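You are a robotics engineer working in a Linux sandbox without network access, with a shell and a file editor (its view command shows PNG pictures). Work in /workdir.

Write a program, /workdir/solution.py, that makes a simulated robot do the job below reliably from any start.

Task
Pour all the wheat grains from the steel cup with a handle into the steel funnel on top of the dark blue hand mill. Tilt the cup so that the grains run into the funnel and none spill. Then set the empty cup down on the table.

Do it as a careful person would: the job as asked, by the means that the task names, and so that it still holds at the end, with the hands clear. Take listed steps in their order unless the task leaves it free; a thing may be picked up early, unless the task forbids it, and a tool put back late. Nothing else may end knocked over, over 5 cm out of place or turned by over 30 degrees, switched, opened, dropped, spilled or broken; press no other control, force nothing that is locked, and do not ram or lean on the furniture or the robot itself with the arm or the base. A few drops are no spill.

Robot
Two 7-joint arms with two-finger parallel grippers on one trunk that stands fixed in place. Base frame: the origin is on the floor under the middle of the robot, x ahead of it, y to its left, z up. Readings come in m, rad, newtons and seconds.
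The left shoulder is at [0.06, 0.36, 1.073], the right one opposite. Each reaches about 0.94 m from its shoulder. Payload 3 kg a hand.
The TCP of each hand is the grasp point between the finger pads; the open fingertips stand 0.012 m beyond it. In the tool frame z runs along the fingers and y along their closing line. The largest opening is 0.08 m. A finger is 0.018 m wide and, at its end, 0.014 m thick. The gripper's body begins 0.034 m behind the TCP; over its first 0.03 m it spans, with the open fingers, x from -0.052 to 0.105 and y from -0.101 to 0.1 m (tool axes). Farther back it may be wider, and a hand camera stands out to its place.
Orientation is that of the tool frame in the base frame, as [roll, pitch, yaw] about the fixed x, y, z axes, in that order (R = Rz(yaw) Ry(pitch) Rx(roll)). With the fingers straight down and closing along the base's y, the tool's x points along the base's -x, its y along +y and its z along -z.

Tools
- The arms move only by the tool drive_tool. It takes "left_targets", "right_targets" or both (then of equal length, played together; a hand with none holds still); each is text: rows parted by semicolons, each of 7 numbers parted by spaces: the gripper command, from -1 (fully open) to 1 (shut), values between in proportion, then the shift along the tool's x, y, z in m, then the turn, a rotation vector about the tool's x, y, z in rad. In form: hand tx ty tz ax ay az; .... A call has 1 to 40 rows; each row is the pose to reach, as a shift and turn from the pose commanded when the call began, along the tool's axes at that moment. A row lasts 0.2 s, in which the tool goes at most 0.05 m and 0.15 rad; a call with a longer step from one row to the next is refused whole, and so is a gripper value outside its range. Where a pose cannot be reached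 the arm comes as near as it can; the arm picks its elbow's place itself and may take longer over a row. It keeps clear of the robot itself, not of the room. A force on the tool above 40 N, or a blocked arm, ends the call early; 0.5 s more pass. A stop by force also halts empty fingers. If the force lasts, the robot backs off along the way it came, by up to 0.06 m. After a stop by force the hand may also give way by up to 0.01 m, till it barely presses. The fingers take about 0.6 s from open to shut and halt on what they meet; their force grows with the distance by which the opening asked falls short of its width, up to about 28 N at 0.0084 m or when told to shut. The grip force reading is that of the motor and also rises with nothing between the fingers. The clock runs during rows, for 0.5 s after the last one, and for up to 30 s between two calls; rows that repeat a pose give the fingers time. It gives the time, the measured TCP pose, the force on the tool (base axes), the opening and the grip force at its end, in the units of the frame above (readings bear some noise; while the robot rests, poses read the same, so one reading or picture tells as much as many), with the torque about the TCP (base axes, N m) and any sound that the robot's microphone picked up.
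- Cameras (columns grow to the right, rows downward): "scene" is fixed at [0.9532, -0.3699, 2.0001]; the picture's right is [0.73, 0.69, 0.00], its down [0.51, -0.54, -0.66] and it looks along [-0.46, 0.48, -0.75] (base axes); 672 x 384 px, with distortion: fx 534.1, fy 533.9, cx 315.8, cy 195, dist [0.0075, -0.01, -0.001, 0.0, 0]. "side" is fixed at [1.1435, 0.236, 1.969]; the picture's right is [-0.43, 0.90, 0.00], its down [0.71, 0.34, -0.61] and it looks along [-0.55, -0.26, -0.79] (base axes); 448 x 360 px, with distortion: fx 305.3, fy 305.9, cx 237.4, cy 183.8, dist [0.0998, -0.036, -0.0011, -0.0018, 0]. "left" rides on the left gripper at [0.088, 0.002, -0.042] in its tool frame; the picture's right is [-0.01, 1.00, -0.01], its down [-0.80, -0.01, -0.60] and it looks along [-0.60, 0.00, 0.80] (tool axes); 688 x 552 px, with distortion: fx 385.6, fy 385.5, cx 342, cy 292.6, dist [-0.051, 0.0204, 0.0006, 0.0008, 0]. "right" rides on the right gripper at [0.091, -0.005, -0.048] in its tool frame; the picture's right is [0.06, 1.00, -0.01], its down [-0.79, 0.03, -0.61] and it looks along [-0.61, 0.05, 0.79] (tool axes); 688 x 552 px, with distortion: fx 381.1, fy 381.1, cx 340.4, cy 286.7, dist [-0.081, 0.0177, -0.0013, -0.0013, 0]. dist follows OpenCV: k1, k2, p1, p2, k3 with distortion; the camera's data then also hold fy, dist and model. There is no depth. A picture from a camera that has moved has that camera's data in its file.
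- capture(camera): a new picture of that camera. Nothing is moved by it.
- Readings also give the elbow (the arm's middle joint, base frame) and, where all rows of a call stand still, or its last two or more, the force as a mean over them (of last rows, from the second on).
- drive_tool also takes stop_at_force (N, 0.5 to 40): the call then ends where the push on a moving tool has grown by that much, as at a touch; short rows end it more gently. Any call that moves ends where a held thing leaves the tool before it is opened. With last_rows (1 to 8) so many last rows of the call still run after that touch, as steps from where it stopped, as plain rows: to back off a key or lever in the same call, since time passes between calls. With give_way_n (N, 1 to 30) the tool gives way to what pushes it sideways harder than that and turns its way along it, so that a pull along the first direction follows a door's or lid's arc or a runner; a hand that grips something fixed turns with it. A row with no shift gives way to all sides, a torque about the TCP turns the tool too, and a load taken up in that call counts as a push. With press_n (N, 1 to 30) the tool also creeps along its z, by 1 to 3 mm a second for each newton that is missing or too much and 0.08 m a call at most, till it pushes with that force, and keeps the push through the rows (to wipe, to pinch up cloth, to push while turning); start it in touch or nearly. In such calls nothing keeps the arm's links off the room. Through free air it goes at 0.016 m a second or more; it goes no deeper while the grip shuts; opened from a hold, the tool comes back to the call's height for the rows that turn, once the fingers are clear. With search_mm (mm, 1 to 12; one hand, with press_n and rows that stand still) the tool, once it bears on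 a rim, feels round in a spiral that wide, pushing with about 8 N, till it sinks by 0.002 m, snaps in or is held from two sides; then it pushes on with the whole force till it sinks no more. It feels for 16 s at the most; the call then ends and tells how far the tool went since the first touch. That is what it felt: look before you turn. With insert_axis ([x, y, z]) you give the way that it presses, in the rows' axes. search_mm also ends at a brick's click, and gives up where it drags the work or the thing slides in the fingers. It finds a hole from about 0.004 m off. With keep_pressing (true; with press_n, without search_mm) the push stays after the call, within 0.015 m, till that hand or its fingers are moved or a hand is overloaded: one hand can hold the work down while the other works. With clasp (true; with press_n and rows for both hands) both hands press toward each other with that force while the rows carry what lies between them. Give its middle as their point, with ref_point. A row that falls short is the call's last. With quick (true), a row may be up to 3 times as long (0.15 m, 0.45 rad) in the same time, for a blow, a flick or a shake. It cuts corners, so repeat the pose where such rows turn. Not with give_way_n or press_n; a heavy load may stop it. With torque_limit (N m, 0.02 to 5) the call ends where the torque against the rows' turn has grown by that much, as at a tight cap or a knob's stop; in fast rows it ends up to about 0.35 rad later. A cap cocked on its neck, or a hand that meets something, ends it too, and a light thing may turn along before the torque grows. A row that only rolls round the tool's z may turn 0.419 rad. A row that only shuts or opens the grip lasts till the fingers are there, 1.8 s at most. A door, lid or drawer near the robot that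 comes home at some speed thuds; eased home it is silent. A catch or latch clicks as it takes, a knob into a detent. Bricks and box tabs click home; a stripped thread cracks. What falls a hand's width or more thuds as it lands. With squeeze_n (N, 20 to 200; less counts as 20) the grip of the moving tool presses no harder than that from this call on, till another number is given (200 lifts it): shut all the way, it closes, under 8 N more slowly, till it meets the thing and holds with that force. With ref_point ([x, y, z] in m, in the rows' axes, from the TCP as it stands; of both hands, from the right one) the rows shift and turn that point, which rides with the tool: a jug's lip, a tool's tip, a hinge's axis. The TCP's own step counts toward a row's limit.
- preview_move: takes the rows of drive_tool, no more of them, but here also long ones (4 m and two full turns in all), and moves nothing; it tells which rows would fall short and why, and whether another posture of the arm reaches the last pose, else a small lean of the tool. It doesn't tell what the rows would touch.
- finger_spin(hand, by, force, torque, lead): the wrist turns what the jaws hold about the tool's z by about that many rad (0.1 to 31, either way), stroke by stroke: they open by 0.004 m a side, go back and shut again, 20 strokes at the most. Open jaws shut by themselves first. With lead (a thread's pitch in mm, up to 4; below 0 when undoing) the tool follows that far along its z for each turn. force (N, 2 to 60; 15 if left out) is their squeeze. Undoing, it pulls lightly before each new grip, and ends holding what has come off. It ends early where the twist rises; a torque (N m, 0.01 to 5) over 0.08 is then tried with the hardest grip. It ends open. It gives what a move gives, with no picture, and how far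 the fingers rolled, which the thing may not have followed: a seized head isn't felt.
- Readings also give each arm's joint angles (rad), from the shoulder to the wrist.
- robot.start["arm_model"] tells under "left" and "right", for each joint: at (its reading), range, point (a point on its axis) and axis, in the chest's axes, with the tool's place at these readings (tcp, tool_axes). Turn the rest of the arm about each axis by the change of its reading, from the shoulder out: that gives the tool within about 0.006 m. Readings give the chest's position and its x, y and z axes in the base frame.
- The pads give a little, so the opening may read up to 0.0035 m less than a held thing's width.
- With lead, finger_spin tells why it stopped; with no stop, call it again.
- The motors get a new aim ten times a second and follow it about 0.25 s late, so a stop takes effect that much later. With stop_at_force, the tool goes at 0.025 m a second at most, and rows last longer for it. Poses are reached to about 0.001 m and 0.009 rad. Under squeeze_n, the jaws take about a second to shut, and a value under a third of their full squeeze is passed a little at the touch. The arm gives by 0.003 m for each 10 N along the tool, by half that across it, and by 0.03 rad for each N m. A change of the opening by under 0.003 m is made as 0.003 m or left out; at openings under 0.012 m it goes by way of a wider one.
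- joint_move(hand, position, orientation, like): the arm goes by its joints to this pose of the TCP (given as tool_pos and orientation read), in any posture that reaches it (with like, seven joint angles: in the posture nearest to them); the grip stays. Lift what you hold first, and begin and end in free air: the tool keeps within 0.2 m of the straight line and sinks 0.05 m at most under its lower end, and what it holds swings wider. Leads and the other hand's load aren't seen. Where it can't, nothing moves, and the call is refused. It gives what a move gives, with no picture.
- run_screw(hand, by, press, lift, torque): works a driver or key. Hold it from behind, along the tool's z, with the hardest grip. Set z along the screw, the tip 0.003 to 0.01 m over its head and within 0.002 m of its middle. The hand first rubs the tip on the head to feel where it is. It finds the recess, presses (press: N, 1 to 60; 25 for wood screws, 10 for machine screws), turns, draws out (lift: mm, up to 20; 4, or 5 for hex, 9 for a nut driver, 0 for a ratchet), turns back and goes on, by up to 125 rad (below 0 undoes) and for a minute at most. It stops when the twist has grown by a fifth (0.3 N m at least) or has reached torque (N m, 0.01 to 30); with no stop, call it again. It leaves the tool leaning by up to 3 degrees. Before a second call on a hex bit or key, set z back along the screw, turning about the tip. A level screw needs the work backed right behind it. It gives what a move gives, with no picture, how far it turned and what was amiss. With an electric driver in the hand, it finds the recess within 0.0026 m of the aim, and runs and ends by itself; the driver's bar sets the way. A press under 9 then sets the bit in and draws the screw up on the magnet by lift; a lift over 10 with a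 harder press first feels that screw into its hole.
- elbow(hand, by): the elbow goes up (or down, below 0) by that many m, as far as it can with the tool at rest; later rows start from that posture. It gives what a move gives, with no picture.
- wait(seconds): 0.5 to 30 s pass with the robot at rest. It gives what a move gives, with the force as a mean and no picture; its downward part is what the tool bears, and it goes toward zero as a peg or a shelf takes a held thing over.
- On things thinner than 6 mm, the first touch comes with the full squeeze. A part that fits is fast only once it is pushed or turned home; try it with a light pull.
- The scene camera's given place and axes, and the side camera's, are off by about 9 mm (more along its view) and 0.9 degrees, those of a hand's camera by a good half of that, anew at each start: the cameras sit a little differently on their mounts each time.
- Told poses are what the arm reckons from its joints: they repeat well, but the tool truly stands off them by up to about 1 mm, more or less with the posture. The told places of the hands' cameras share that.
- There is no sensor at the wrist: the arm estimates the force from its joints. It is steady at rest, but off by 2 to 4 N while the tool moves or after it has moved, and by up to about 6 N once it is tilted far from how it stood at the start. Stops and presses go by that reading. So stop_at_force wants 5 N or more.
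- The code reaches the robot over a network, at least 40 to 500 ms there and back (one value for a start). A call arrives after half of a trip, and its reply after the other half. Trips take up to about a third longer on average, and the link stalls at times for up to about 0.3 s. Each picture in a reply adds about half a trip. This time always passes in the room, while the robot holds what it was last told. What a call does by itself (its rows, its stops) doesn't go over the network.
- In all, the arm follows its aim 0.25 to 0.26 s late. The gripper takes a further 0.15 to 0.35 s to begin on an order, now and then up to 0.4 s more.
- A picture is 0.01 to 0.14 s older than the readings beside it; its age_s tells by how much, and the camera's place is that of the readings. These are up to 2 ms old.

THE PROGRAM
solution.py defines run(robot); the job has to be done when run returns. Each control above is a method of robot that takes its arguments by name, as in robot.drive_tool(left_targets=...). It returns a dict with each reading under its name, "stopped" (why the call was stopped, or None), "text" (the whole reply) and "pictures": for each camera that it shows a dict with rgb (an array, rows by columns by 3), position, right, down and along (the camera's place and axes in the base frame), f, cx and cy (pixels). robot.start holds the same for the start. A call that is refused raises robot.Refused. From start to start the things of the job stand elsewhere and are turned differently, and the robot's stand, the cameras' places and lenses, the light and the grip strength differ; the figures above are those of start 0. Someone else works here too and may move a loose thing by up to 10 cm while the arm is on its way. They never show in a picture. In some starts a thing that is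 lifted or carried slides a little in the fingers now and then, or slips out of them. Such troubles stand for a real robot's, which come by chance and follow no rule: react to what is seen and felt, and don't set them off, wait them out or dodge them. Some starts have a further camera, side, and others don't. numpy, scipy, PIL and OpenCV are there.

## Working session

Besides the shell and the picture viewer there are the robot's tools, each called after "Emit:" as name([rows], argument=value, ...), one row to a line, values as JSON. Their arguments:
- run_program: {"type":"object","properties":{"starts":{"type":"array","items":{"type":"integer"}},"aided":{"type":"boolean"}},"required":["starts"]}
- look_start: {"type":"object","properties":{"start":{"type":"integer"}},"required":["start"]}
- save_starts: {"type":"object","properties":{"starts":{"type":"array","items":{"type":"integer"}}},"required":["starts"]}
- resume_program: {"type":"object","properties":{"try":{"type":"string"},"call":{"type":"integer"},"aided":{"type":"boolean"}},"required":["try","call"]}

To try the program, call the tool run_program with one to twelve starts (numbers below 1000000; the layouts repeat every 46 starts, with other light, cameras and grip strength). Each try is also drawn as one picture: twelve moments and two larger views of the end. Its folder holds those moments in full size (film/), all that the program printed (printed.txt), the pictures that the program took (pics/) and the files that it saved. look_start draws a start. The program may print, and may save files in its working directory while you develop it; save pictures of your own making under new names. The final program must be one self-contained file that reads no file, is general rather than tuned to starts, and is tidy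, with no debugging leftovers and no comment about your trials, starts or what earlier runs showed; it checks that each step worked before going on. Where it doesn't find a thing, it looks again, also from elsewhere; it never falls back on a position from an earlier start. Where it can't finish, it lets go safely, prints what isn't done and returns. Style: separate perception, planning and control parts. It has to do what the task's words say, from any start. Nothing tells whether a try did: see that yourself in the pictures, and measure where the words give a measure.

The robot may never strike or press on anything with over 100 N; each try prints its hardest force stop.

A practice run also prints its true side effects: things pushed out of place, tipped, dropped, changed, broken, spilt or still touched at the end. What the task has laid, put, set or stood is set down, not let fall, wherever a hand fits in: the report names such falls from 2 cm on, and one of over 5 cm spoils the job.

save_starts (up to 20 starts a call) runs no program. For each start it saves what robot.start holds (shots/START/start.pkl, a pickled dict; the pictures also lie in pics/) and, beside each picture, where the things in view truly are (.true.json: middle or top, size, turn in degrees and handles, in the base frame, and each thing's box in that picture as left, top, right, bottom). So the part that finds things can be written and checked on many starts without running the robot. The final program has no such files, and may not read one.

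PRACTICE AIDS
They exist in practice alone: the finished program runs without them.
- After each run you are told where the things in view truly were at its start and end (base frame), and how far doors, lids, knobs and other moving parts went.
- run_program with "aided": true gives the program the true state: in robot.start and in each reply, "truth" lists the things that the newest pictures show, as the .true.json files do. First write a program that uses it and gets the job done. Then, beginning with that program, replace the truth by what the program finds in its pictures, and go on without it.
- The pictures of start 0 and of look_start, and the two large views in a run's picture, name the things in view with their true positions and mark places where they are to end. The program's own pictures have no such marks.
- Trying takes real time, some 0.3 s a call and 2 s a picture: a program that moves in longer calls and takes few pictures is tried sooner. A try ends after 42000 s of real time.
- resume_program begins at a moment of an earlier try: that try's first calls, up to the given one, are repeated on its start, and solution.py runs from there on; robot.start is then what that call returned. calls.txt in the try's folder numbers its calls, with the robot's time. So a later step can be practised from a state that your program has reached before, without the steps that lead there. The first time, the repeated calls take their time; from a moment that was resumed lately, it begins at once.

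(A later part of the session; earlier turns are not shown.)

Emit:
run_program(starts=[46,47,48,49,50,53,54,55,57,58,69,72], aided=true)

```text
start 46: the program ran to its end; ended at 190 s after 96 calls; force stops 0; side effects: wheat cup tipped; picture: runs/018_start46/film.png
truly, at the start (base frame, m): cup of wheat middle [0.795, 0.213, 0.907], turned -48.0 degrees; grain mill's hopper middle [0.749, -0.159, 1.182], turned 3.0 degrees
truly, at the end (base frame, m): cup of wheat middle [0.585, 0.272, 0.891], turned -27.0 degrees; grain mill's hopper middle [0.749, -0.159, 1.182], turned 3.0 degrees; kitchen scale tare button middle [0.456, 0.128, 0.883], slid to -0.0 (shut 0.0, open 0.002); kitchen scale middle [0.543, 0.074, 0.873], turned -155.0 degrees; grain mill crank middle [0.663, -0.163, 1.032], turned to 0.0 degrees (shut 0.0, open 360.0)
truly, parts that move: grain mill crank turns from 0 (shut) to 360 (open) degrees: 0 at the start, 0 to 0 on the way, 0 at the end; burr screw turns from 0 (shut) to 90 (open) degrees: 0 at the start, 0 to 0 on the way, 0 at the end; kitchen scale tare button slides from 0 (shut) to 2 (open) mm: -0 at the start, -0 to -0 on the way, -0 at the end; grain mill crank grip turns from 0 (shut) to 360 (open) degrees: 0 at the start, 0 to 0 on the way, 0 at the end
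{'name': 'cup of wheat', 'centre': [0.585, 0.272, 0.891], 'size': [0.127, 0.076, 0.085], 'yaw': -27.0, 'tilt': 85, 'foot_top_z': [0.829, 0.954]}

start 47: the program ran to its end; ended at 167 s after 97 calls; force stops 0; side effects: none; picture: runs/018_start47/film.png
truly, at the start (base frame, m): cup of wheat middle [0.784, 0.361, 0.899], turned -145.0 degrees; grain mill's hopper middle [0.706, -0.183, 1.175], turned -6.0 degrees
truly, at the end (base frame, m): cup of wheat middle [0.502, -0.138, 0.899], turned -81.0 degrees; grain mill's hopper middle [0.706, -0.183, 1.175], turned -6.0 degrees; grain mill crank middle [0.621, -0.175, 1.025], turned to 0.0 degrees (shut 0.0, open 360.0); grain mill crank grip middle [0.567, -0.17, 0.927], turned to 0.0 degrees (shut 0.0, open 360.0); burr screw middle [0.819, -0.194, 1.067], turned to 0.0 degrees (shut 0.0, open 90.0); kitchen scale tare button middle [0.489, 0.136, 0.876], slid to -0.0 (shut 0.0, open 0.002); kitchen scale middle [0.589, 0.118, 0.866], turned -133.0 degrees
truly, parts that move: grain mill crank turns from 0 (shut) to 360 (open) degrees: 0 at the start, 0 to 0 on the way, 0 at the end; burr screw turns from 0 (shut) to 90 (open) degrees: 0 at the start, 0 to 0 on the way, 0 at the end; kitchen scale tare button slides from 0 (shut) to 2 (open) mm: -0 at the start, -0 to -0 on the way, -0 at the end; grain mill crank grip turns from 0 (shut) to 360 (open) degrees: 0 at the start, 0 to 0 on the way, 0 at the end
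{'name': 'cup of wheat', 'centre': [0.502, -0.138, 0.899], 'size': [0.127, 0.076, 0.085], 'yaw': -81.0, 'tilt': 0, 'foot_top_z': [0.857, 0.942]}

start 48: the program ran to its end; ended at 95 s after 51 calls; force stops 0; side effects: wheat cup tipped; picture: runs/018_start48/film.png
truly, at the start (base frame, m): cup of wheat middle [0.619, 0.157, 0.897], turned -86.0 degrees; grain mill's hopper middle [0.67, -0.148, 1.172], turned 1.0 degrees
truly, at the end (base frame, m): cup of wheat middle [0.408, -0.124, 0.022], turned 150.0 degrees; grain mill's hopper middle [0.67, -0.148, 1.172], turned 1.0 degrees
truly, parts that move: grain mill crank turns from 0 (shut) to 360 (open) degrees: 0 at the start, 0 to 0 on the way, -0 at the end; burr screw turns from 0 (shut) to 90 (open) degrees: 0 at the start, 0 to 0 on the way, 0 at the end; kitchen scale tare button slides from 0 (shut) to 2 (open) mm: -0 at the start, -0 to -0 on the way, -0 at the end; grain mill crank grip turns from 0 (shut) to 360 (open) degrees: 0 at the start, 0 to 5.9 on the way, 5.9 at the end
gone {'name': 'cup of wheat', 'centre': [0.408, -0.124, 0.022], 'size': [0.127, 0.076, 0.085], 'yaw': 150.0, 'tilt': 85, 'foot_top_z': [-0.041, 0.084]}

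start 49: the program ran to its end; ended at 151 s after 91 calls; force stops 0; side effects: wheat cup tipped; picture: runs/018_start49/film.png
truly, at the start (base frame, m): cup of wheat middle [0.683, 0.231, 0.908], turned 67.0 degrees; grain mill's hopper middle [0.753, -0.345, 1.183], turned 3.0 degrees
truly, at the end (base frame, m): cup of wheat middle [0.457, 0.069, 0.892], turned 149.0 degrees; grain mill's hopper middle [0.753, -0.345, 1.183], turned 3.0 degrees; kitchen scale tare button middle [0.513, -0.05, 0.884], slid to -0.0 (shut 0.0, open 0.002); kitchen scale middle [0.579, -0.128, 0.874], turned -172.0 degrees
truly, parts that move: grain mill crank turns from 0 (shut) to 360 (open) degrees: 0 at the start, 0 to 0 on the way, 0 at the end; burr screw turns from 0 (shut) to 90 (open) degrees: 0 at the start, 0 to 0 on the way, 0 at the end; kitchen scale tare button slides from 0 (shut) to 2 (open) mm: -0 at the start, -0 to -0 on the way, -0 at the end; table right north drawer slides from 0 (shut) to 288 (open) mm: 0 at the start, 0 to 0 on the way, 0 at the end; grain mill crank grip turns from 0 (shut) to 360 (open) degrees: 0 at the start, 0 to 0 on the way, 0 at the end
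{'name': 'cup of wheat', 'centre': [0.457, 0.069, 0.892], 'size': [0.127, 0.076, 0.085], 'yaw': 149.0, 'tilt': 85, 'foot_top_z': [0.83, 0.955]}

start 50: the program ran to its end; ended at 204 s after 97 calls; force stops 0; side effects: none; picture: runs/018_start50/film.png
truly, at the start (base frame, m): cup of wheat middle [0.775, 0.228, 0.893], turned -15.0 degrees; grain mill's hopper middle [0.61, -0.265, 1.168], turned -41.0 degrees
truly, at the end (base frame, m): cup of wheat middle [0.422, -0.101, 0.893], turned -127.0 degrees; grain mill's hopper middle [0.61, -0.265, 1.168], turned -41.0 degrees; grain mill crank middle [0.545, -0.209, 1.018], turned to 0.0 degrees (shut 0.0, open 360.0); grain mill crank grip middle [0.504, -0.174, 0.92], turned to 0.0 degrees (shut 0.0, open 360.0); kitchen scale middle [0.591, 0.059, 0.859], turned 157.0 degrees; burr screw middle [0.696, -0.338, 1.06], turned to 0.0 degrees (shut 0.0, open 90.0); kitchen scale tare button middle [0.574, 0.159, 0.869], slid to -0.0 (shut 0.0, open 0.002)
truly, parts that move: burr screw turns from 0 (shut) to 90 (open) degrees: 0 at the start, 0 to 0 on the way, 0 at the end; grain mill crank turns from 0 (shut) to 360 (open) degrees: 0 at the start, 0 to 0 on the way, 0 at the end; kitchen scale tare button slides from 0 (shut) to 2 (open) mm: -0 at the start, -0 to -0 on the way, -0 at the end; grain mill crank grip turns from 0 (shut) to 360 (open) degrees: 0 at the start, 0 to 0 on the way, 0 at the end; table left south drawer slides from 0 (shut) to 288 (open) mm: 0 at the start, 0 to 0 on the way, 0 at the end
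{'name': 'cup of wheat', 'centre': [0.422, -0.101, 0.893], 'size': [0.127, 0.076, 0.085], 'yaw': -127.0, 'tilt': 0, 'foot_top_z': [0.85, 0.936]}

start 53: the program ran to its end; ended at 182 s after 95 calls; force stops 0; side effects: none; picture: runs/018_start53/film.png
truly, at the start (base frame, m): cup of wheat middle [0.793, 0.36, 0.911], turned -66.0 degrees; grain mill's hopper middle [0.715, -0.257, 1.186], turned -5.0 degrees
truly, at the end (base frame, m): cup of wheat middle [0.51, -0.171, 0.911], turned -113.0 degrees; grain mill's hopper middle [0.715, -0.257, 1.186], turned -5.0 degrees; grain mill crank middle [0.629, -0.249, 1.036], turned to 0.0 degrees (shut 0.0, open 360.0); grain mill crank grip middle [0.576, -0.244, 0.938], turned to 0.0 degrees (shut 0.0, open 360.0); burr screw middle [0.827, -0.268, 1.078], turned to 0.0 degrees (shut 0.0, open 90.0); kitchen scale middle [0.515, 0.098, 0.877], turned 124.0 degrees; kitchen scale tare button middle [0.556, 0.192, 0.887], slid to -0.0 (shut 0.0, open 0.002)
truly, parts that move: grain mill crank turns from 0 (shut) to 360 (open) degrees: 0 at the start, 0 to 0 on the way, 0 at the end; burr screw turns from 0 (shut) to 90 (open) degrees: 0 at the start, 0 to 0 on the way, 0 at the end; kitchen scale tare button slides from 0 (shut) to 2 (open) mm: -0 at the start, -0 to -0 on the way, -0 at the end; grain mill crank grip turns from 0 (shut) to 360 (open) degrees: 0 at the start, 0 to 0 on the way, 0 at the end
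{'name': 'cup of wheat', 'centre': [0.51, -0.171, 0.911], 'size': [0.127, 0.076, 0.085], 'yaw': -113.0, 'tilt': 0, 'foot_top_z': [0.868, 0.953]}

start 54: the program ran to its end; ended at 143 s after 88 calls; force stops 0; side effects: wheat cup tipped; picture: runs/018_start54/film.png
truly, at the start (base frame, m): cup of wheat middle [0.675, 0.248, 0.899], turned 76.0 degrees; grain mill's hopper middle [0.667, -0.213, 1.174], turned 5.0 degrees
truly, at the end (base frame, m): cup of wheat middle [0.432, 0.36, 0.883], turned 163.0 degrees; grain mill's hopper middle [0.667, -0.213, 1.174], turned 5.0 degrees; table right north drawer middle [0.696, 0.306, 0.729], slid to 0.0 (shut 0.0, open 0.288); kitchen scale tare button middle [0.341, 0.064, 0.875], slid to -0.0 (shut 0.0, open 0.002); kitchen scale middle [0.403, -0.017, 0.865], turned -175.0 degrees
truly, parts that move: burr screw turns from 0 (shut) to 90 (open) degrees: 0 at the start, 0 to 0 on the way, 0 at the end; grain mill crank turns from 0 (shut) to 360 (open) degrees: 0 at the start, 0 to 0 on the way, 0 at the end; kitchen scale tare button slides from 0 (shut) to 2 (open) mm: -0 at the start, -0 to -0 on the way, -0 at the end; grain mill crank grip turns from 0 (shut) to 360 (open) degrees: 0 at the start, 0 to 0 on the way, 0 at the end; table right north drawer slides from 0 (shut) to 288 (open) mm: 0 at the start, 0 to 0 on the way, 0 at the end
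{'name': 'cup of wheat', 'centre': [0.432, 0.36, 0.883], 'size': [0.127, 0.076, 0.085], 'yaw': 163.0, 'tilt': 85, 'foot_top_z': [0.821, 0.946]}

start 55: the program ran to its end; ended at 177 s after 100 calls; force stops 0; side effects: wheat cup tipped; picture: runs/018_start55/film.png
truly, at the start (base frame, m): cup of wheat middle [0.694, 0.121, 0.893], turned 9.0 degrees; grain mill's hopper middle [0.666, -0.1, 1.168], turned 5.0 degrees
truly, at the end (base frame, m): cup of wheat middle [0.393, 0.22, 0.884], turned -138.0 degrees; grain mill's hopper middle [0.666, -0.1, 1.168], turned 5.0 degrees; kitchen scale tare button middle [0.474, 0.21, 0.869], slid to -0.0 (shut 0.0, open 0.002); kitchen scale middle [0.464, 0.109, 0.859], turned 142.0 degrees; grain mill crank grip middle [0.527, -0.112, 0.92], turned to 0.0 degrees (shut 0.0, open 360.0); grain mill crank middle [0.581, -0.107, 1.018], turned to 0.0 degrees (shut 0.0, open 360.0)
truly, parts that move: grain mill crank turns from 0 (shut) to 360 (open) degrees: 0 at the start, 0 to 0 on the way, 0 at the end; burr screw turns from 0 (shut) to 90 (open) degrees: 0 at the start, 0 to 0 on the way, 0 at the end; kitchen scale tare button slides from 0 (shut) to 2 (open) mm: -0 at the start, -0 to -0 on the way, -0 at the end; grain mill crank grip turns from 0 (shut) to 360 (open) degrees: 0 at the start, 0 to 0 on the way, 0 at the end; table left south drawer slides from 0 (shut) to 288 (open) mm: 0 at the start, 0 to 0 on the way, 0 at the end
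{'name': 'cup of wheat', 'centre': [0.393, 0.22, 0.884], 'size': [0.127, 0.076, 0.085], 'yaw': -138.0, 'tilt': 69, 'foot_top_z': [0.808, 0.959]}

start 57: the program ran to its end; ended at 130 s after 71 calls; force stops 0; side effects: wheat cup tipped; picture: runs/018_start57/film.png
truly, at the start (base frame, m): cup of wheat middle [0.372, 0.157, 0.902], turned -156.0 degrees; grain mill's hopper middle [0.661, -0.249, 1.177], turned 4.0 degrees
truly, at the end (base frame, m): cup of wheat middle [0.374, 0.104, 0.894], turned -158.0 degrees; grain mill's hopper middle [0.661, -0.249, 1.177], turned 4.0 degrees; kitchen scale tare button middle [0.373, 0.069, 0.878], slid to -0.0 (shut 0.0, open 0.002); kitchen scale middle [0.399, -0.03, 0.868], turned 162.0 degrees; grain mill crank middle [0.575, -0.256, 1.027], turned to 0.0 degrees (shut 0.0, open 360.0); grain mill crank grip middle [0.522, -0.26, 0.929], turned to 0.0 degrees (shut 0.0, open 360.0)
truly, parts that move: grain mill crank turns from 0 (shut) to 360 (open) degrees: 0 at the start, 0 to 0 on the way, 0 at the end; burr screw turns from 0 (shut) to 90 (open) degrees: 0 at the start, 0 to 0 on the way, 0 at the end; kitchen scale tare button slides from 0 (shut) to 2 (open) mm: -0 at the start, -0 to -0 on the way, -0 at the end; grain mill crank grip turns from 0 (shut) to 360 (open) degrees: 0 at the start, 0 to 0 on the way, 0 at the end
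{'name': 'cup of wheat', 'centre': [0.374, 0.104, 0.894], 'size': [0.127, 0.076, 0.085], 'yaw': -158.0, 'tilt': 64, 'foot_top_z': [0.816, 0.972]}

start 58: the program ran to its end; ended at 162 s after 93 calls; force stops 0; side effects: none; picture: runs/018_start58/film.png
truly, at the start (base frame, m): cup of wheat middle [0.657, 0.143, 0.907], turned 118.0 degrees; grain mill's hopper middle [0.651, -0.207, 1.182], turned -6.0 degrees
truly, at the end (base frame, m): cup of wheat middle [0.454, 0.194, 0.907], turned 106.0 degrees; grain mill's hopper middle [0.651, -0.207, 1.182], turned -6.0 degrees; kitchen scale tare button middle [0.499, 0.117, 0.883], slid to -0.0 (shut 0.0, open 0.002); kitchen scale middle [0.47, 0.019, 0.873], turned 131.0 degrees; grain mill crank middle [0.565, -0.198, 1.032], turned to 0.0 degrees (shut 0.0, open 360.0); grain mill crank grip middle [0.512, -0.192, 0.934], turned to 0.0 degrees (shut 0.0, open 360.0); yellow bowl middle [0.844, 0.094, 0.9], turned 30.0 degrees
truly, parts that move: grain mill crank turns from 0 (shut) to 360 (open) degrees: 0 at the start, 0 to 0 on the way, 0 at the end; burr screw turns from 0 (shut) to 90 (open) degrees: 0 at the start, 0 to 0 on the way, 0 at the end; kitchen scale tare button slides from 0 (shut) to 2 (open) mm: -0 at the start, -0 to -0 on the way, -0 at the end; grain mill crank grip turns from 0 (shut) to 360 (open) degrees: 0 at the start, 0 to 0 on the way, 0 at the end
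{'name': 'cup of wheat', 'centre': [0.454, 0.194, 0.907], 'size': [0.127, 0.076, 0.085], 'yaw': 106.0, 'tilt': 0, 'foot_top_z': [0.864, 0.95]}

start 69: the program ran to its end; ended at 176 s after 104 calls; force stops 0; side effects: wheat cup tipped; picture: runs/018_start69/film.png
truly, at the start (base frame, m): cup of wheat middle [0.748, 0.383, 0.896], turned -37.0 degrees; grain mill's hopper middle [0.711, -0.083, 1.171], turned 4.0 degrees
truly, at the end (base frame, m): cup of wheat middle [0.558, 0.029, 0.888], turned 1.0 degrees; grain mill's hopper middle [0.711, -0.083, 1.171], turned 4.0 degrees; kitchen scale middle [0.453, 0.166, 0.862], turned -174.0 degrees; grain mill crank grip middle [0.572, -0.093, 0.923], turned to 0.0 degrees (shut 0.0, open 360.0); kitchen scale tare button middle [0.39, 0.246, 0.872], slid to -0.0 (shut 0.0, open 0.002); grain mill crank middle [0.626, -0.089, 1.021], turned to 0.0 degrees (shut 0.0, open 360.0); burr screw middle [0.824, -0.075, 1.063], turned to 0.0 degrees (shut 0.0, open 90.0)
truly, parts that move: grain mill crank turns from 0 (shut) to 360 (open) degrees: 0 at the start, 0 to 0 on the way, 0 at the end; burr screw turns from 0 (shut) to 90 (open) degrees: 0 at the start, 0 to 0 on the way, 0 at the end; kitchen scale tare button slides from 0 (shut) to 2 (open) mm: -0 at the start, -0 to -0 on the way, -0 at the end; grain mill crank grip turns from 0 (shut) to 360 (open) degrees: 0 at the start, 0 to 0 on the way, 0 at the end; table left south drawer slides from 0 (shut) to 288 (open) mm: 0 at the start, 0 to 0 on the way, 0 at the end
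{'name': 'cup of wheat', 'centre': [0.558, 0.029, 0.888], 'size': [0.127, 0.076, 0.085], 'yaw': 1.0, 'tilt': 100, 'foot_top_z': [0.819, 0.958]}

start 72: the program ran to its end; ended at 166 s after 99 calls; force stops 0; side effects: none; picture: runs/018_start72/film.png
truly, at the start (base frame, m): cup of wheat middle [0.843, 0.268, 0.906], turned 138.0 degrees; grain mill's hopper middle [0.715, -0.265, 1.182], turned -7.0 degrees
truly, at the end (base frame, m): cup of wheat middle [0.535, 0.147, 0.906], turned -70.0 degrees; grain mill's hopper middle [0.715, -0.265, 1.182], turned -7.0 degrees; kitchen scale middle [0.528, -0.003, 0.873], turned -145.0 degrees; kitchen scale tare button middle [0.434, 0.036, 0.883], slid to -0.0 (shut 0.0, open 0.002); grain mill crank middle [0.63, -0.255, 1.032], turned to 0.0 degrees (shut 0.0, open 360.0); grain mill crank grip middle [0.576, -0.248, 0.934], turned to 0.0 degrees (shut 0.0, open 360.0)
truly, parts that move: grain mill crank turns from 0 (shut) to 360 (open) degrees: 0 at the start, 0 to 0 on the way, 0 at the end; burr screw turns from 0 (shut) to 90 (open) degrees: 0 at the start, 0 to 0 on the way, 0 at the end; table right north drawer slides from 0 (shut) to 288 (open) mm: 0 at the start, 0 to 0 on the way, 0 at the end; kitchen scale tare button slides from 0 (shut) to 2 (open) mm: -0 at the start, -0 to -0 on the way, -0 at the end; grain mill crank grip turns from 0 (shut) to 360 (open) degrees: 0 at the start, 0 to 0 on the way, 0 at the end
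{'name': 'cup of wheat', 'centre': [0.535, 0.147, 0.906], 'size': [0.127, 0.076, 0.085], 'yaw': -70.0, 'tilt': 0, 'foot_top_z': [0.864, 0.949]}
```

```bash
cd /workdir && ls && cat src/a_head.py && cat src/b_perception.py
```

```text
__pycache__
dev
pics
runs
shots
solution.py
src
start0
viz
"""Pour the wheat from the steel cup into the funnel of the hand mill and set the cup down.

The cup is wider than the jaws open, so it is pinched by its wall, on the side away from
the lip that the grains run over. Where no arm reaches both cup and funnel, one hand first
stands the cup on a bare spot from which it can be poured.

Poses are 4 x 4 matrices in the base frame. The frames of cup and funnel lie in the middle
of their rims, with z along the axis and out of the mouth.
"""
from dataclasses import dataclass, replace
from itertools import chain, islice, product

import cv2
import numpy as np
from numpy.linalg import inv, norm
from scipy import ndimage
from scipy.optimize import least_squares
from scipy.spatial.transform import Rotation

DEG = np.pi / 180
UP = np.array([0.0, 0.0, 1.0])
HANDS = ("left", "right")

# Shapes of the things, in metres.
CUP_RADIUS = 0.0395
CUP_INNER_RADIUS = 0.0364
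CUP_FOOT_RADIUS = 0.033
CUP_HEIGHT = 0.085
CUP_TAPER = 5 * DEG
HANDLE_LINE = np.array([[0.045, -0.010], [0.060, -0.011], [0.075, -0.012], [0.081, -0.024],
                        [0.081, -0.038], [0.080, -0.053], [0.060, -0.060]])  # radius, height
HANDLE_ROD = 0.006
FUNNEL_RADIUS = 0.075
FUNNEL_NECK = np.array([0.022, -0.092])  # radius, height
MILL_HEIGHT = 0.364
WORKTOP = 0.86  # usual height of a work table: where the search for the mill begins
MILL_PARTS = {  # capsules (end, end, radius) in the funnel's frame, x away from the crank
    "column": ((0.0, 0, -0.10), (0.0, 0, -0.34), 0.032),
    "barrel": ((-0.04, 0, -0.154), (0.06, 0, -0.154), 0.04),
    "burr": ((0.07, 0, -0.154), (0.08, 0, -0.154), 0.056),
    "chute": ((0.08, 0, -0.205), (0.11, 0, -0.225), 0.025),
    "crank": ((-0.083, 0, -0.154), (-0.083, 0, -0.288), 0.018),
    "crank grip": ((-0.10, 0, -0.288), (-0.165, 0, -0.288), 0.018),
}


class Trouble(Exception):
    """A step did not work out."""


class LooseGrip(Trouble):
    """The cup has to be gripped anew."""


# --------------------------------------------------------------------------------------
# Geometry
# --------------------------------------------------------------------------------------

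def frame(axes, origin=(0, 0, 0)):
    pose = np.zeros(np.shape(axes)[:-2] + (4, 4))
    pose[..., :3, :3], pose[..., :3, 3], pose[..., 3, 3] = axes, origin, 1
    return pose


def shift(x, y, z):
    return frame(np.eye(3), (x, y, z))


def turn(axis, angle):
    return frame(Rotation.from_euler(axis, angle).as_matrix())


def place(pose, points):
    """Points given in a pose's frame, in the frame that the pose is given in."""
    return np.asarray(points) @ np.swapaxes(pose[..., :3, :3], -1, -2) + pose[..., None, :3, 3]


def unit(vectors):
    return vectors / norm(vectors, axis=-1, keepdims=True)


def wrap(angle):
    return (angle + np.pi) % (2 * np.pi) - np.pi


def bearing(vector):
    return np.arctan2(vector[1], vector[0])


def tilt_of(pose):
    return np.arccos(np.clip(pose[2, 2], -1, 1))


def upright(pose):
    return shift(*pose[:3, 3]) @ turn("z", bearing(pose[:3, 0]))


def spokes(count):
    """Unit vectors spread evenly round the z axis."""
    angles = np.arange(count) * 2 * np.pi / count
    return np.stack([np.cos(angles), np.sin(angles), 0 * angles], -1)


def lattice(xs, ys, zs):
    return np.stack(np.meshgrid(xs, ys, zs, indexing="ij"), -1)


def cube(reach, count):
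    steps = np.linspace(-reach, reach, count)
    return lattice(steps, steps, steps).reshape(-1, 3)


def apart(a, b):
    """Distance and angle between two poses."""
    return norm(a[:3, 3] - b[:3, 3]), Rotation.from_matrix(a[:3, :3].T @ b[:3, :3]).magnitude()


def between(a, b, count):
    """So many poses on the straight way from a to b, without a."""
    spin = Rotation.from_matrix(a[:3, :3].T @ b[:3, :3]).as_rotvec()
    return [frame(a[:3, :3] @ Rotation.from_rotvec(spin * s).as_matrix(),
                  a[:3, 3] + s * (b[:3, 3] - a[:3, 3])) for s in np.arange(1, count + 1) / count]


# --------------------------------------------------------------------------------------
# Perception
# --------------------------------------------------------------------------------------

def camera_pose(picture):
    axes = np.transpose([picture[name] for name in ("right", "down", "along")])
    return frame(Rotation.from_matrix(axes).as_matrix(), picture["position"])


def tool_pose(reading, name):
    return frame(Rotation.from_euler("xyz", reading[f"{name}_orientation"]).as_matrix(),
                 reading[f"{name}_tool_pos"])


class View:
    """A picture that is read at points in space."""

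    def __init__(self, picture, pose=None):
        self.rgb = picture["rgb"].astype(np.float32)
        self.pose = camera_pose(picture) if pose is None else pose
        self.eye = self.pose[:3, 3]
        self.focal = np.array([picture["f"], picture.get("fy", picture["f"])])
        self.middle = np.array([picture["cx"], picture["cy"]])
        self.distortion = picture.get("dist", np.zeros(5))
        self.hidden = np.zeros(self.rgb.shape[:2], np.uint8)

    def pixels(self, points):
        local = place(inv(self.pose), points)
        x, y = np.moveaxis(local[..., :2] / local[..., 2:].clip(1e-4), -1, 0)
        k1, k2, p1, p2, k3 = self.distortion
        square = x * x + y * y
        near = square < 2
        gain = np.polyval([k3, k2, k1, 1], square.clip(0, 2))
        bent = [x * gain + near * (2 * p1 * x * y + p2 * (square + 2 * x * x)),
                y * gain + near * (2 * p2 * x * y + p1 * (square + 2 * y * y))]
        return (np.stack(bent, -1) * self.focal + self.middle).clip(-1e4, 1e4).astype(np.float32)

    def pixel_size(self, point):
        return norm(point - self.eye) / self.focal[0]

    def hide(self, corners):
        """Leave out what lies behind the convex body with these corners."""
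        cv2.fillConvexPoly(self.hidden, cv2.convexHull(self.pixels(corners).astype(np.int32)), 1)

    def read(self, points, blur=0.0):
        """The logarithms of red, green and blue at the points; NaN where they aren't seen."""
        sigma = max(0.8, blur / self.pixel_size(points.reshape(-1, 3).mean(0)))
        tones = np.log(cv2.GaussianBlur(self.rgb, (0, 0), sigma) + 10)
        tones[self.hidden > 0] = np.nan
        pixels = self.pixels(points).reshape(-1, points.shape[-2], 2)
        return cv2.remap(tones, pixels, None, cv2.INTER_LINEAR, borderValue=[np.nan] * 3).reshape(points.shape)


class HandCamera:
    """A hand's camera, whose place is corrected by where it sees the finger pads."""

    def __init__(self, start, name):
        picture = start["pictures"][name]
        told = inv(tool_pose(start, name)) @ camera_pose(picture)
        view, inner = View(picture, told), start[f"{name}_finger_gap"] / 2
        backs = np.array([[0.007, side * (inner + 0.0103), z]
                          for side in (-1, 1) for z in np.linspace(-0.0055, 0.011, 12)])
        tips = np.array([[0.007, side * (inner + y), 0.0112]
                         for side in (-1, 1) for y in np.linspace(0.003, 0.013, 6)])
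        outward = np.sign(backs) * [0, 1, 0]
        error = np.zeros(3)
        for reach, count, step in ((0.021, 29, 0.0012), (0.002, 17, 0.0004)):
            errors = error + cube(reach, count)[:, None]
            across = view.read(errors + backs + step * outward) - view.read(errors + backs - step * outward)
            along = view.read(errors + tips + step * UP) - view.read(errors + tips - step * UP)
            merit = across.min(2).clip(-1, 1).mean(1) + 0.5 * np.abs(along).max(2).clip(0, 0.7).mean(1)
            error = errors[np.nan_to_num(merit).argmax(), 0]
        self.told = told
        self.mount = shift(*-error) @ told if np.nanmax(merit) > 0.5 else told

    def view(self, picture, gap=None):
        """A picture of this camera; given the gap between the fingers, these are left out."""
        tool = camera_pose(picture) @ inv(self.told)
        view = View(picture, tool @ self.mount)
        for side in () if gap is None else (-1, 1):
            outline = [(-0.002, 0.014), (0.018, 0.014), (0.04, -0.035), (-0.002, -0.035)]
            view.hide(place(tool, [[x, side * (gap / 2 + y), z] for x in (-0.011, 0.011) for y, z in outline]))
        return view


def blueness(tones):
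    return tones[..., 2] - tones[..., 0]


def locate_mill(views):
    """Roughly where the funnel is: over the dark blue column that the views agree on."""
    tops = lattice(np.arange(0.3, 1.1, 0.012), np.arange(-0.8, 0.8, 0.012), [WORKTOP + MILL_HEIGHT])
    columns = tops - np.linspace(0.12, 0.36, 13)[:, None] * UP
    votes = []
    for view in views:
        tones = view.read(columns, blur=0.006)
        blue = (4 * (blueness(tones) + 0.1)).clip(0, 1) * (tones[..., 0] < np.log(110))
        votes.append(np.where(np.isnan(blue), 0.3, blue).mean(-1))
    merit = ndimage.gaussian_filter(np.mean(votes, 0), 1)
    return tops.reshape(-1, 3)[merit.argmax()] if merit.max() > 0.45 else None


def mill_pose(views, top):
    """The funnel's frame, turned so that the crank's grip lies on a dark bar."""
    poses = np.array([shift(*top) @ turn("z", yaw) for yaw in np.arange(360) * DEG])
    bar = np.linspace(*MILL_PARTS["crank grip"][:2], 8)
    merit = 0
    for view in views:
        on, left, right = (view.read(place(poses, bar + [0, y, 0]), blur=0.004)[..., 1] for y in (0, 0.025, -0.025))
        merit = merit + np.nan_to_num(np.minimum(left, right) - on).clip(0, 1).sum(1)
    return poses[ndimage.gaussian_filter1d(merit, 2, mode="wrap").argmax()]


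def ring_merit(tone, inner, outer):
    """For each cell of a top view: how surely the tone rises between two radii round it, up to 1."""
    first, second = (np.array([np.roll(tone, -np.rint(spoke * radius).astype(int), (0, 1))
                               for spoke in spokes(24)[:, :2]]) for radius in (inner, outer))
    return np.tanh(np.nan_to_num(second - first) / 0.3).mean(0)


def locate_cups(views, table):
    """Roughly where the views show a dark round mouth of the cup's size, best first."""
    cell = 0.003
    plane = lattice(np.arange(0.2, 1.15, cell), np.arange(-0.9, 0.9, cell), [table + CUP_HEIGHT])[:, :, 0]
    merit = 0
    for view in views:
        light = view.read(plane, blur=0.002).mean(-1)
        rise = ring_merit(light, (CUP_RADIUS - 0.009) / cell, (CUP_RADIUS + 0.003) / cell)
        merit = merit + ndimage.maximum_filter(rise.clip(0) ** 3, 7)
    merit = ndimage.gaussian_filter(merit, 1.5)
    peaks = (merit == ndimage.maximum_filter(merit, 27)) & (merit > 0.4)
    return list(plane[peaks][np.argsort(-merit[peaks])][:2])


@dataclass
class Rim:
    """A level round edge, across which a certain mix of red, green and blue rises outward."""
    radius: float
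    mix: tuple

    def find(self, view, near, reach):
        """The middle of this rim, within reach of a point, or None."""
        cell = self.radius / 24
        span = np.arange(-reach - self.radius, reach + self.radius, cell)
        heights = np.arange(-0.04, 0.04, 0.04 * norm(near - view.eye))
        planes = np.moveaxis(near + lattice(span, span, heights), 2, 0)
        merit = np.array([ring_merit(tone, 22.5, 25) for tone in view.read(planes, blur=0.6 * cell) @ self.mix])
        middle = guess = planes.reshape(-1, 3)[merit.argmax()]
        tolerance = max(self.radius / 80, 0.6 * view.pixel_size(guess))

        def misses(trial, points):
            eye, rays = view.eye - trial, points - view.eye
            return (norm(eye[:2] - rays[:, :2] * eye[2] / rays[:, 2:], axis=1) - self.radius) / tolerance

        for band in self.radius * np.array([0.12, 0.06, 0.05]):
            points = self.trace(view, middle, band)
            middle = least_squares(lambda trial: np.r_[misses(trial, points), 10 * (trial - guess)],
                                   middle, loss="cauchy", x_scale=0.1).x
        return middle if np.sum(np.abs(misses(middle, points)) < 1.5) > 66 else None

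    def trace(self, view, middle, band):
        """Up to 120 points on the clearest edge in a band along the rim."""
        points = middle + spokes(120)[:, None] * (self.radius + np.linspace(-band, band, 41))[:, None]
        tone = view.read(points, blur=band / 12) @ self.mix
        rise = np.nan_to_num(tone[:, 8:] - tone[:, :-8])
        return points[np.arange(120), rise.argmax(1) + 4][np.isfinite(tone).all(1) & (rise.max(1) > 0.1)]


CUP_RIM = Rim(CUP_INNER_RADIUS, (0, 0, 1))  # from the dark inside to the bright steel
FUNNEL_RIM = Rim(FUNNEL_RADIUS - 0.001, (1, 0, -1))  # from grey steel to reddish wood


def cup_pose(view, middle):
    """The frame of the standing cup, turned to where a steel rod sticks out of it, or None."""
    poses = np.array([shift(*middle) @ turn("z", yaw) for yaw in np.arange(360) * DEG])
    strip = lattice(np.linspace(0.047, 0.078, 10), np.linspace(-0.01, 0.01, 21), [HANDLE_LINE[1, 1]])
    tones = view.read(place(poses, strip.reshape(-1, 3)), blur=0.0007).reshape(360, 10, 21, 3)
    rod, flanks = tones[:, :, 6:15], np.array([tones[:, :, :3].mean(2), tones[:, :, -3:].mean(2)])
    greyer = blueness(rod).mean(-1) - blueness(flanks).max(0)
    glint = rod[..., 2].max(-1) - flanks[..., 2].max(0)
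    merit = np.nan_to_num(np.tanh((2 * greyer.clip(0) + glint.clip(0)) / 0.7), nan=0.35).mean(1)
    merit = ndimage.gaussian_filter1d(merit, 1.5, mode="wrap")
    return poses[merit.argmax()] if merit.max() > 0.6 else None


def cup_in_hand(view, tool, held):
    """The cup's pose in the tool's frame, where it may have slid from held; None if it isn't seen.

    Slides and swings are drawn at random, ever closer round those that lay both edges of
    the rim on edges in the picture.
    """
    leeway = np.array([0.005, 0.001, 0.008, 3 * DEG, 9 * DEG])
    hinges = [np.cross(held[:3, 2], [0, 1, 0]), [0, 1, 0]]
    mean, spread = np.zeros(5), np.diag(leeway ** 2)
    dice = np.random.default_rng(0)
    for step in np.geomspace(0.0015, 0.0006, 6):
        slides = dice.multivariate_normal(mean, spread, 700)
        poses = frame(Rotation.from_rotvec(slides[:, 3:] @ hinges).as_matrix(), slides[:, :3]) @ held
        rings = np.add.outer([CUP_INNER_RADIUS, CUP_RADIUS], [-step, step]).reshape(4, 1, 1, 1) * spokes(60)
        tones = view.read(place(tool @ poses, rings), blur=step / 2)
        inner, outer = (tones[1] - tones[0])[..., 2], np.abs(tones[3] - tones[2]).max(-1)
        edges = np.tanh(inner / 0.4) + 0.6 * np.tanh(outer / 0.4)
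        ranks = np.argsort(0.05 * norm(slides / leeway, axis=1) - np.nan_to_num(edges, nan=0.8).mean(1))
        mean, spread = slides[ranks[:5]].mean(0), 1.5 * np.cov(slides[ranks[:35]].T)
    in_sight = edges[ranks[0]][np.isfinite(edges[ranks[0]])]
    return poses[ranks[0]] if len(in_sight) > 9 and in_sight.mean() > 0.9 else None


def holds_grain(view, vessel, radius):
    """Whether the floor of cup or funnel, as far as it shows in the mouth, is grainy or has brown patches."""
    floor = spokes(60) * np.linspace(0.004, 0.024, 12)[:, None, None] - 0.078 * UP
    eye = place(inv(vessel), view.eye)[0]
    in_mouth = norm(floor + (eye - floor) * floor[..., 2:] / (floor[..., 2:] - eye[2]), axis=-1) < radius - 0.003
    fine, coarse = (view.read(place(vessel, floor), blur)[in_mouth] for blur in (0.0008, 0.002))
    brown = blueness(fine) < np.nanmedian(blueness(fine)) - 0.3
    return np.nanmedian(np.abs(fine - coarse)[:, 0]) > 0.018 or brown.mean() > 0.02


def table_edges(view, mill):
    """Long straight steps in the table's plane, square to the mill, as (outward direction, distance)."""
    distances = np.arange(0.1, 0.9, 0.004)
    lines = lattice(distances, np.arange(-0.8, 0.8, 0.02), [-MILL_HEIGHT])[:, :, 0]
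    for quarter in range(4):
        frames = [mill @ turn("z", (90 * quarter + skew) * DEG) for skew in range(-7, 8)]
        tones = view.read(np.array([place(axes, lines) for axes in frames]))
        tones = ndimage.grey_closing(np.nan_to_num(tones), (1, 5, 1, 1)) + 0 * tones  # closes the seams
        step = np.tanh(np.nan_to_num(tones[:, 4:] - tones[:, :-4]) / 0.2)
        merit = np.abs(ndimage.uniform_filter1d(step, 31, 2, mode="constant")).max((2, 3))
        for skew, line in np.argwhere((merit > 0.72) & (merit == ndimage.maximum_filter(merit, (29, 21)))):
            yield frames[skew][:2, 0], distances[line]


def bare_table(view, mill):
    """Points on the table top, and how far the plain, bare wood reaches round each."""
    cell = 0.004
    top = lattice(np.arange(0.2, 1.1, cell), np.arange(-0.8, 0.8, cell), [table_height(mill)])[:, :, 0]
    from_mill = top[..., :2] - mill[:2, 3]
    tones = ndimage.grey_closing(np.nan_to_num(view.read(top)), (5, 5, 1))
    tones = ndimage.grey_opening(tones, (5, 5, 1))
    plain = (ndimage.morphological_gradient(tones, (3, 3, 1)).max(-1) < 0.16) & (tones[..., 0] > 0)
    for outward, distance in table_edges(view, mill):
        plain &= from_mill @ outward < distance - 0.01
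    wood = np.median(blueness(tones)[plain & (norm(from_mill, axis=-1) < 0.4)])
    plain &= np.abs(blueness(tones) - wood) < 0.35
    return top.reshape(-1, 3), cell * ndimage.distance_transform_edt(plain).ravel()
```

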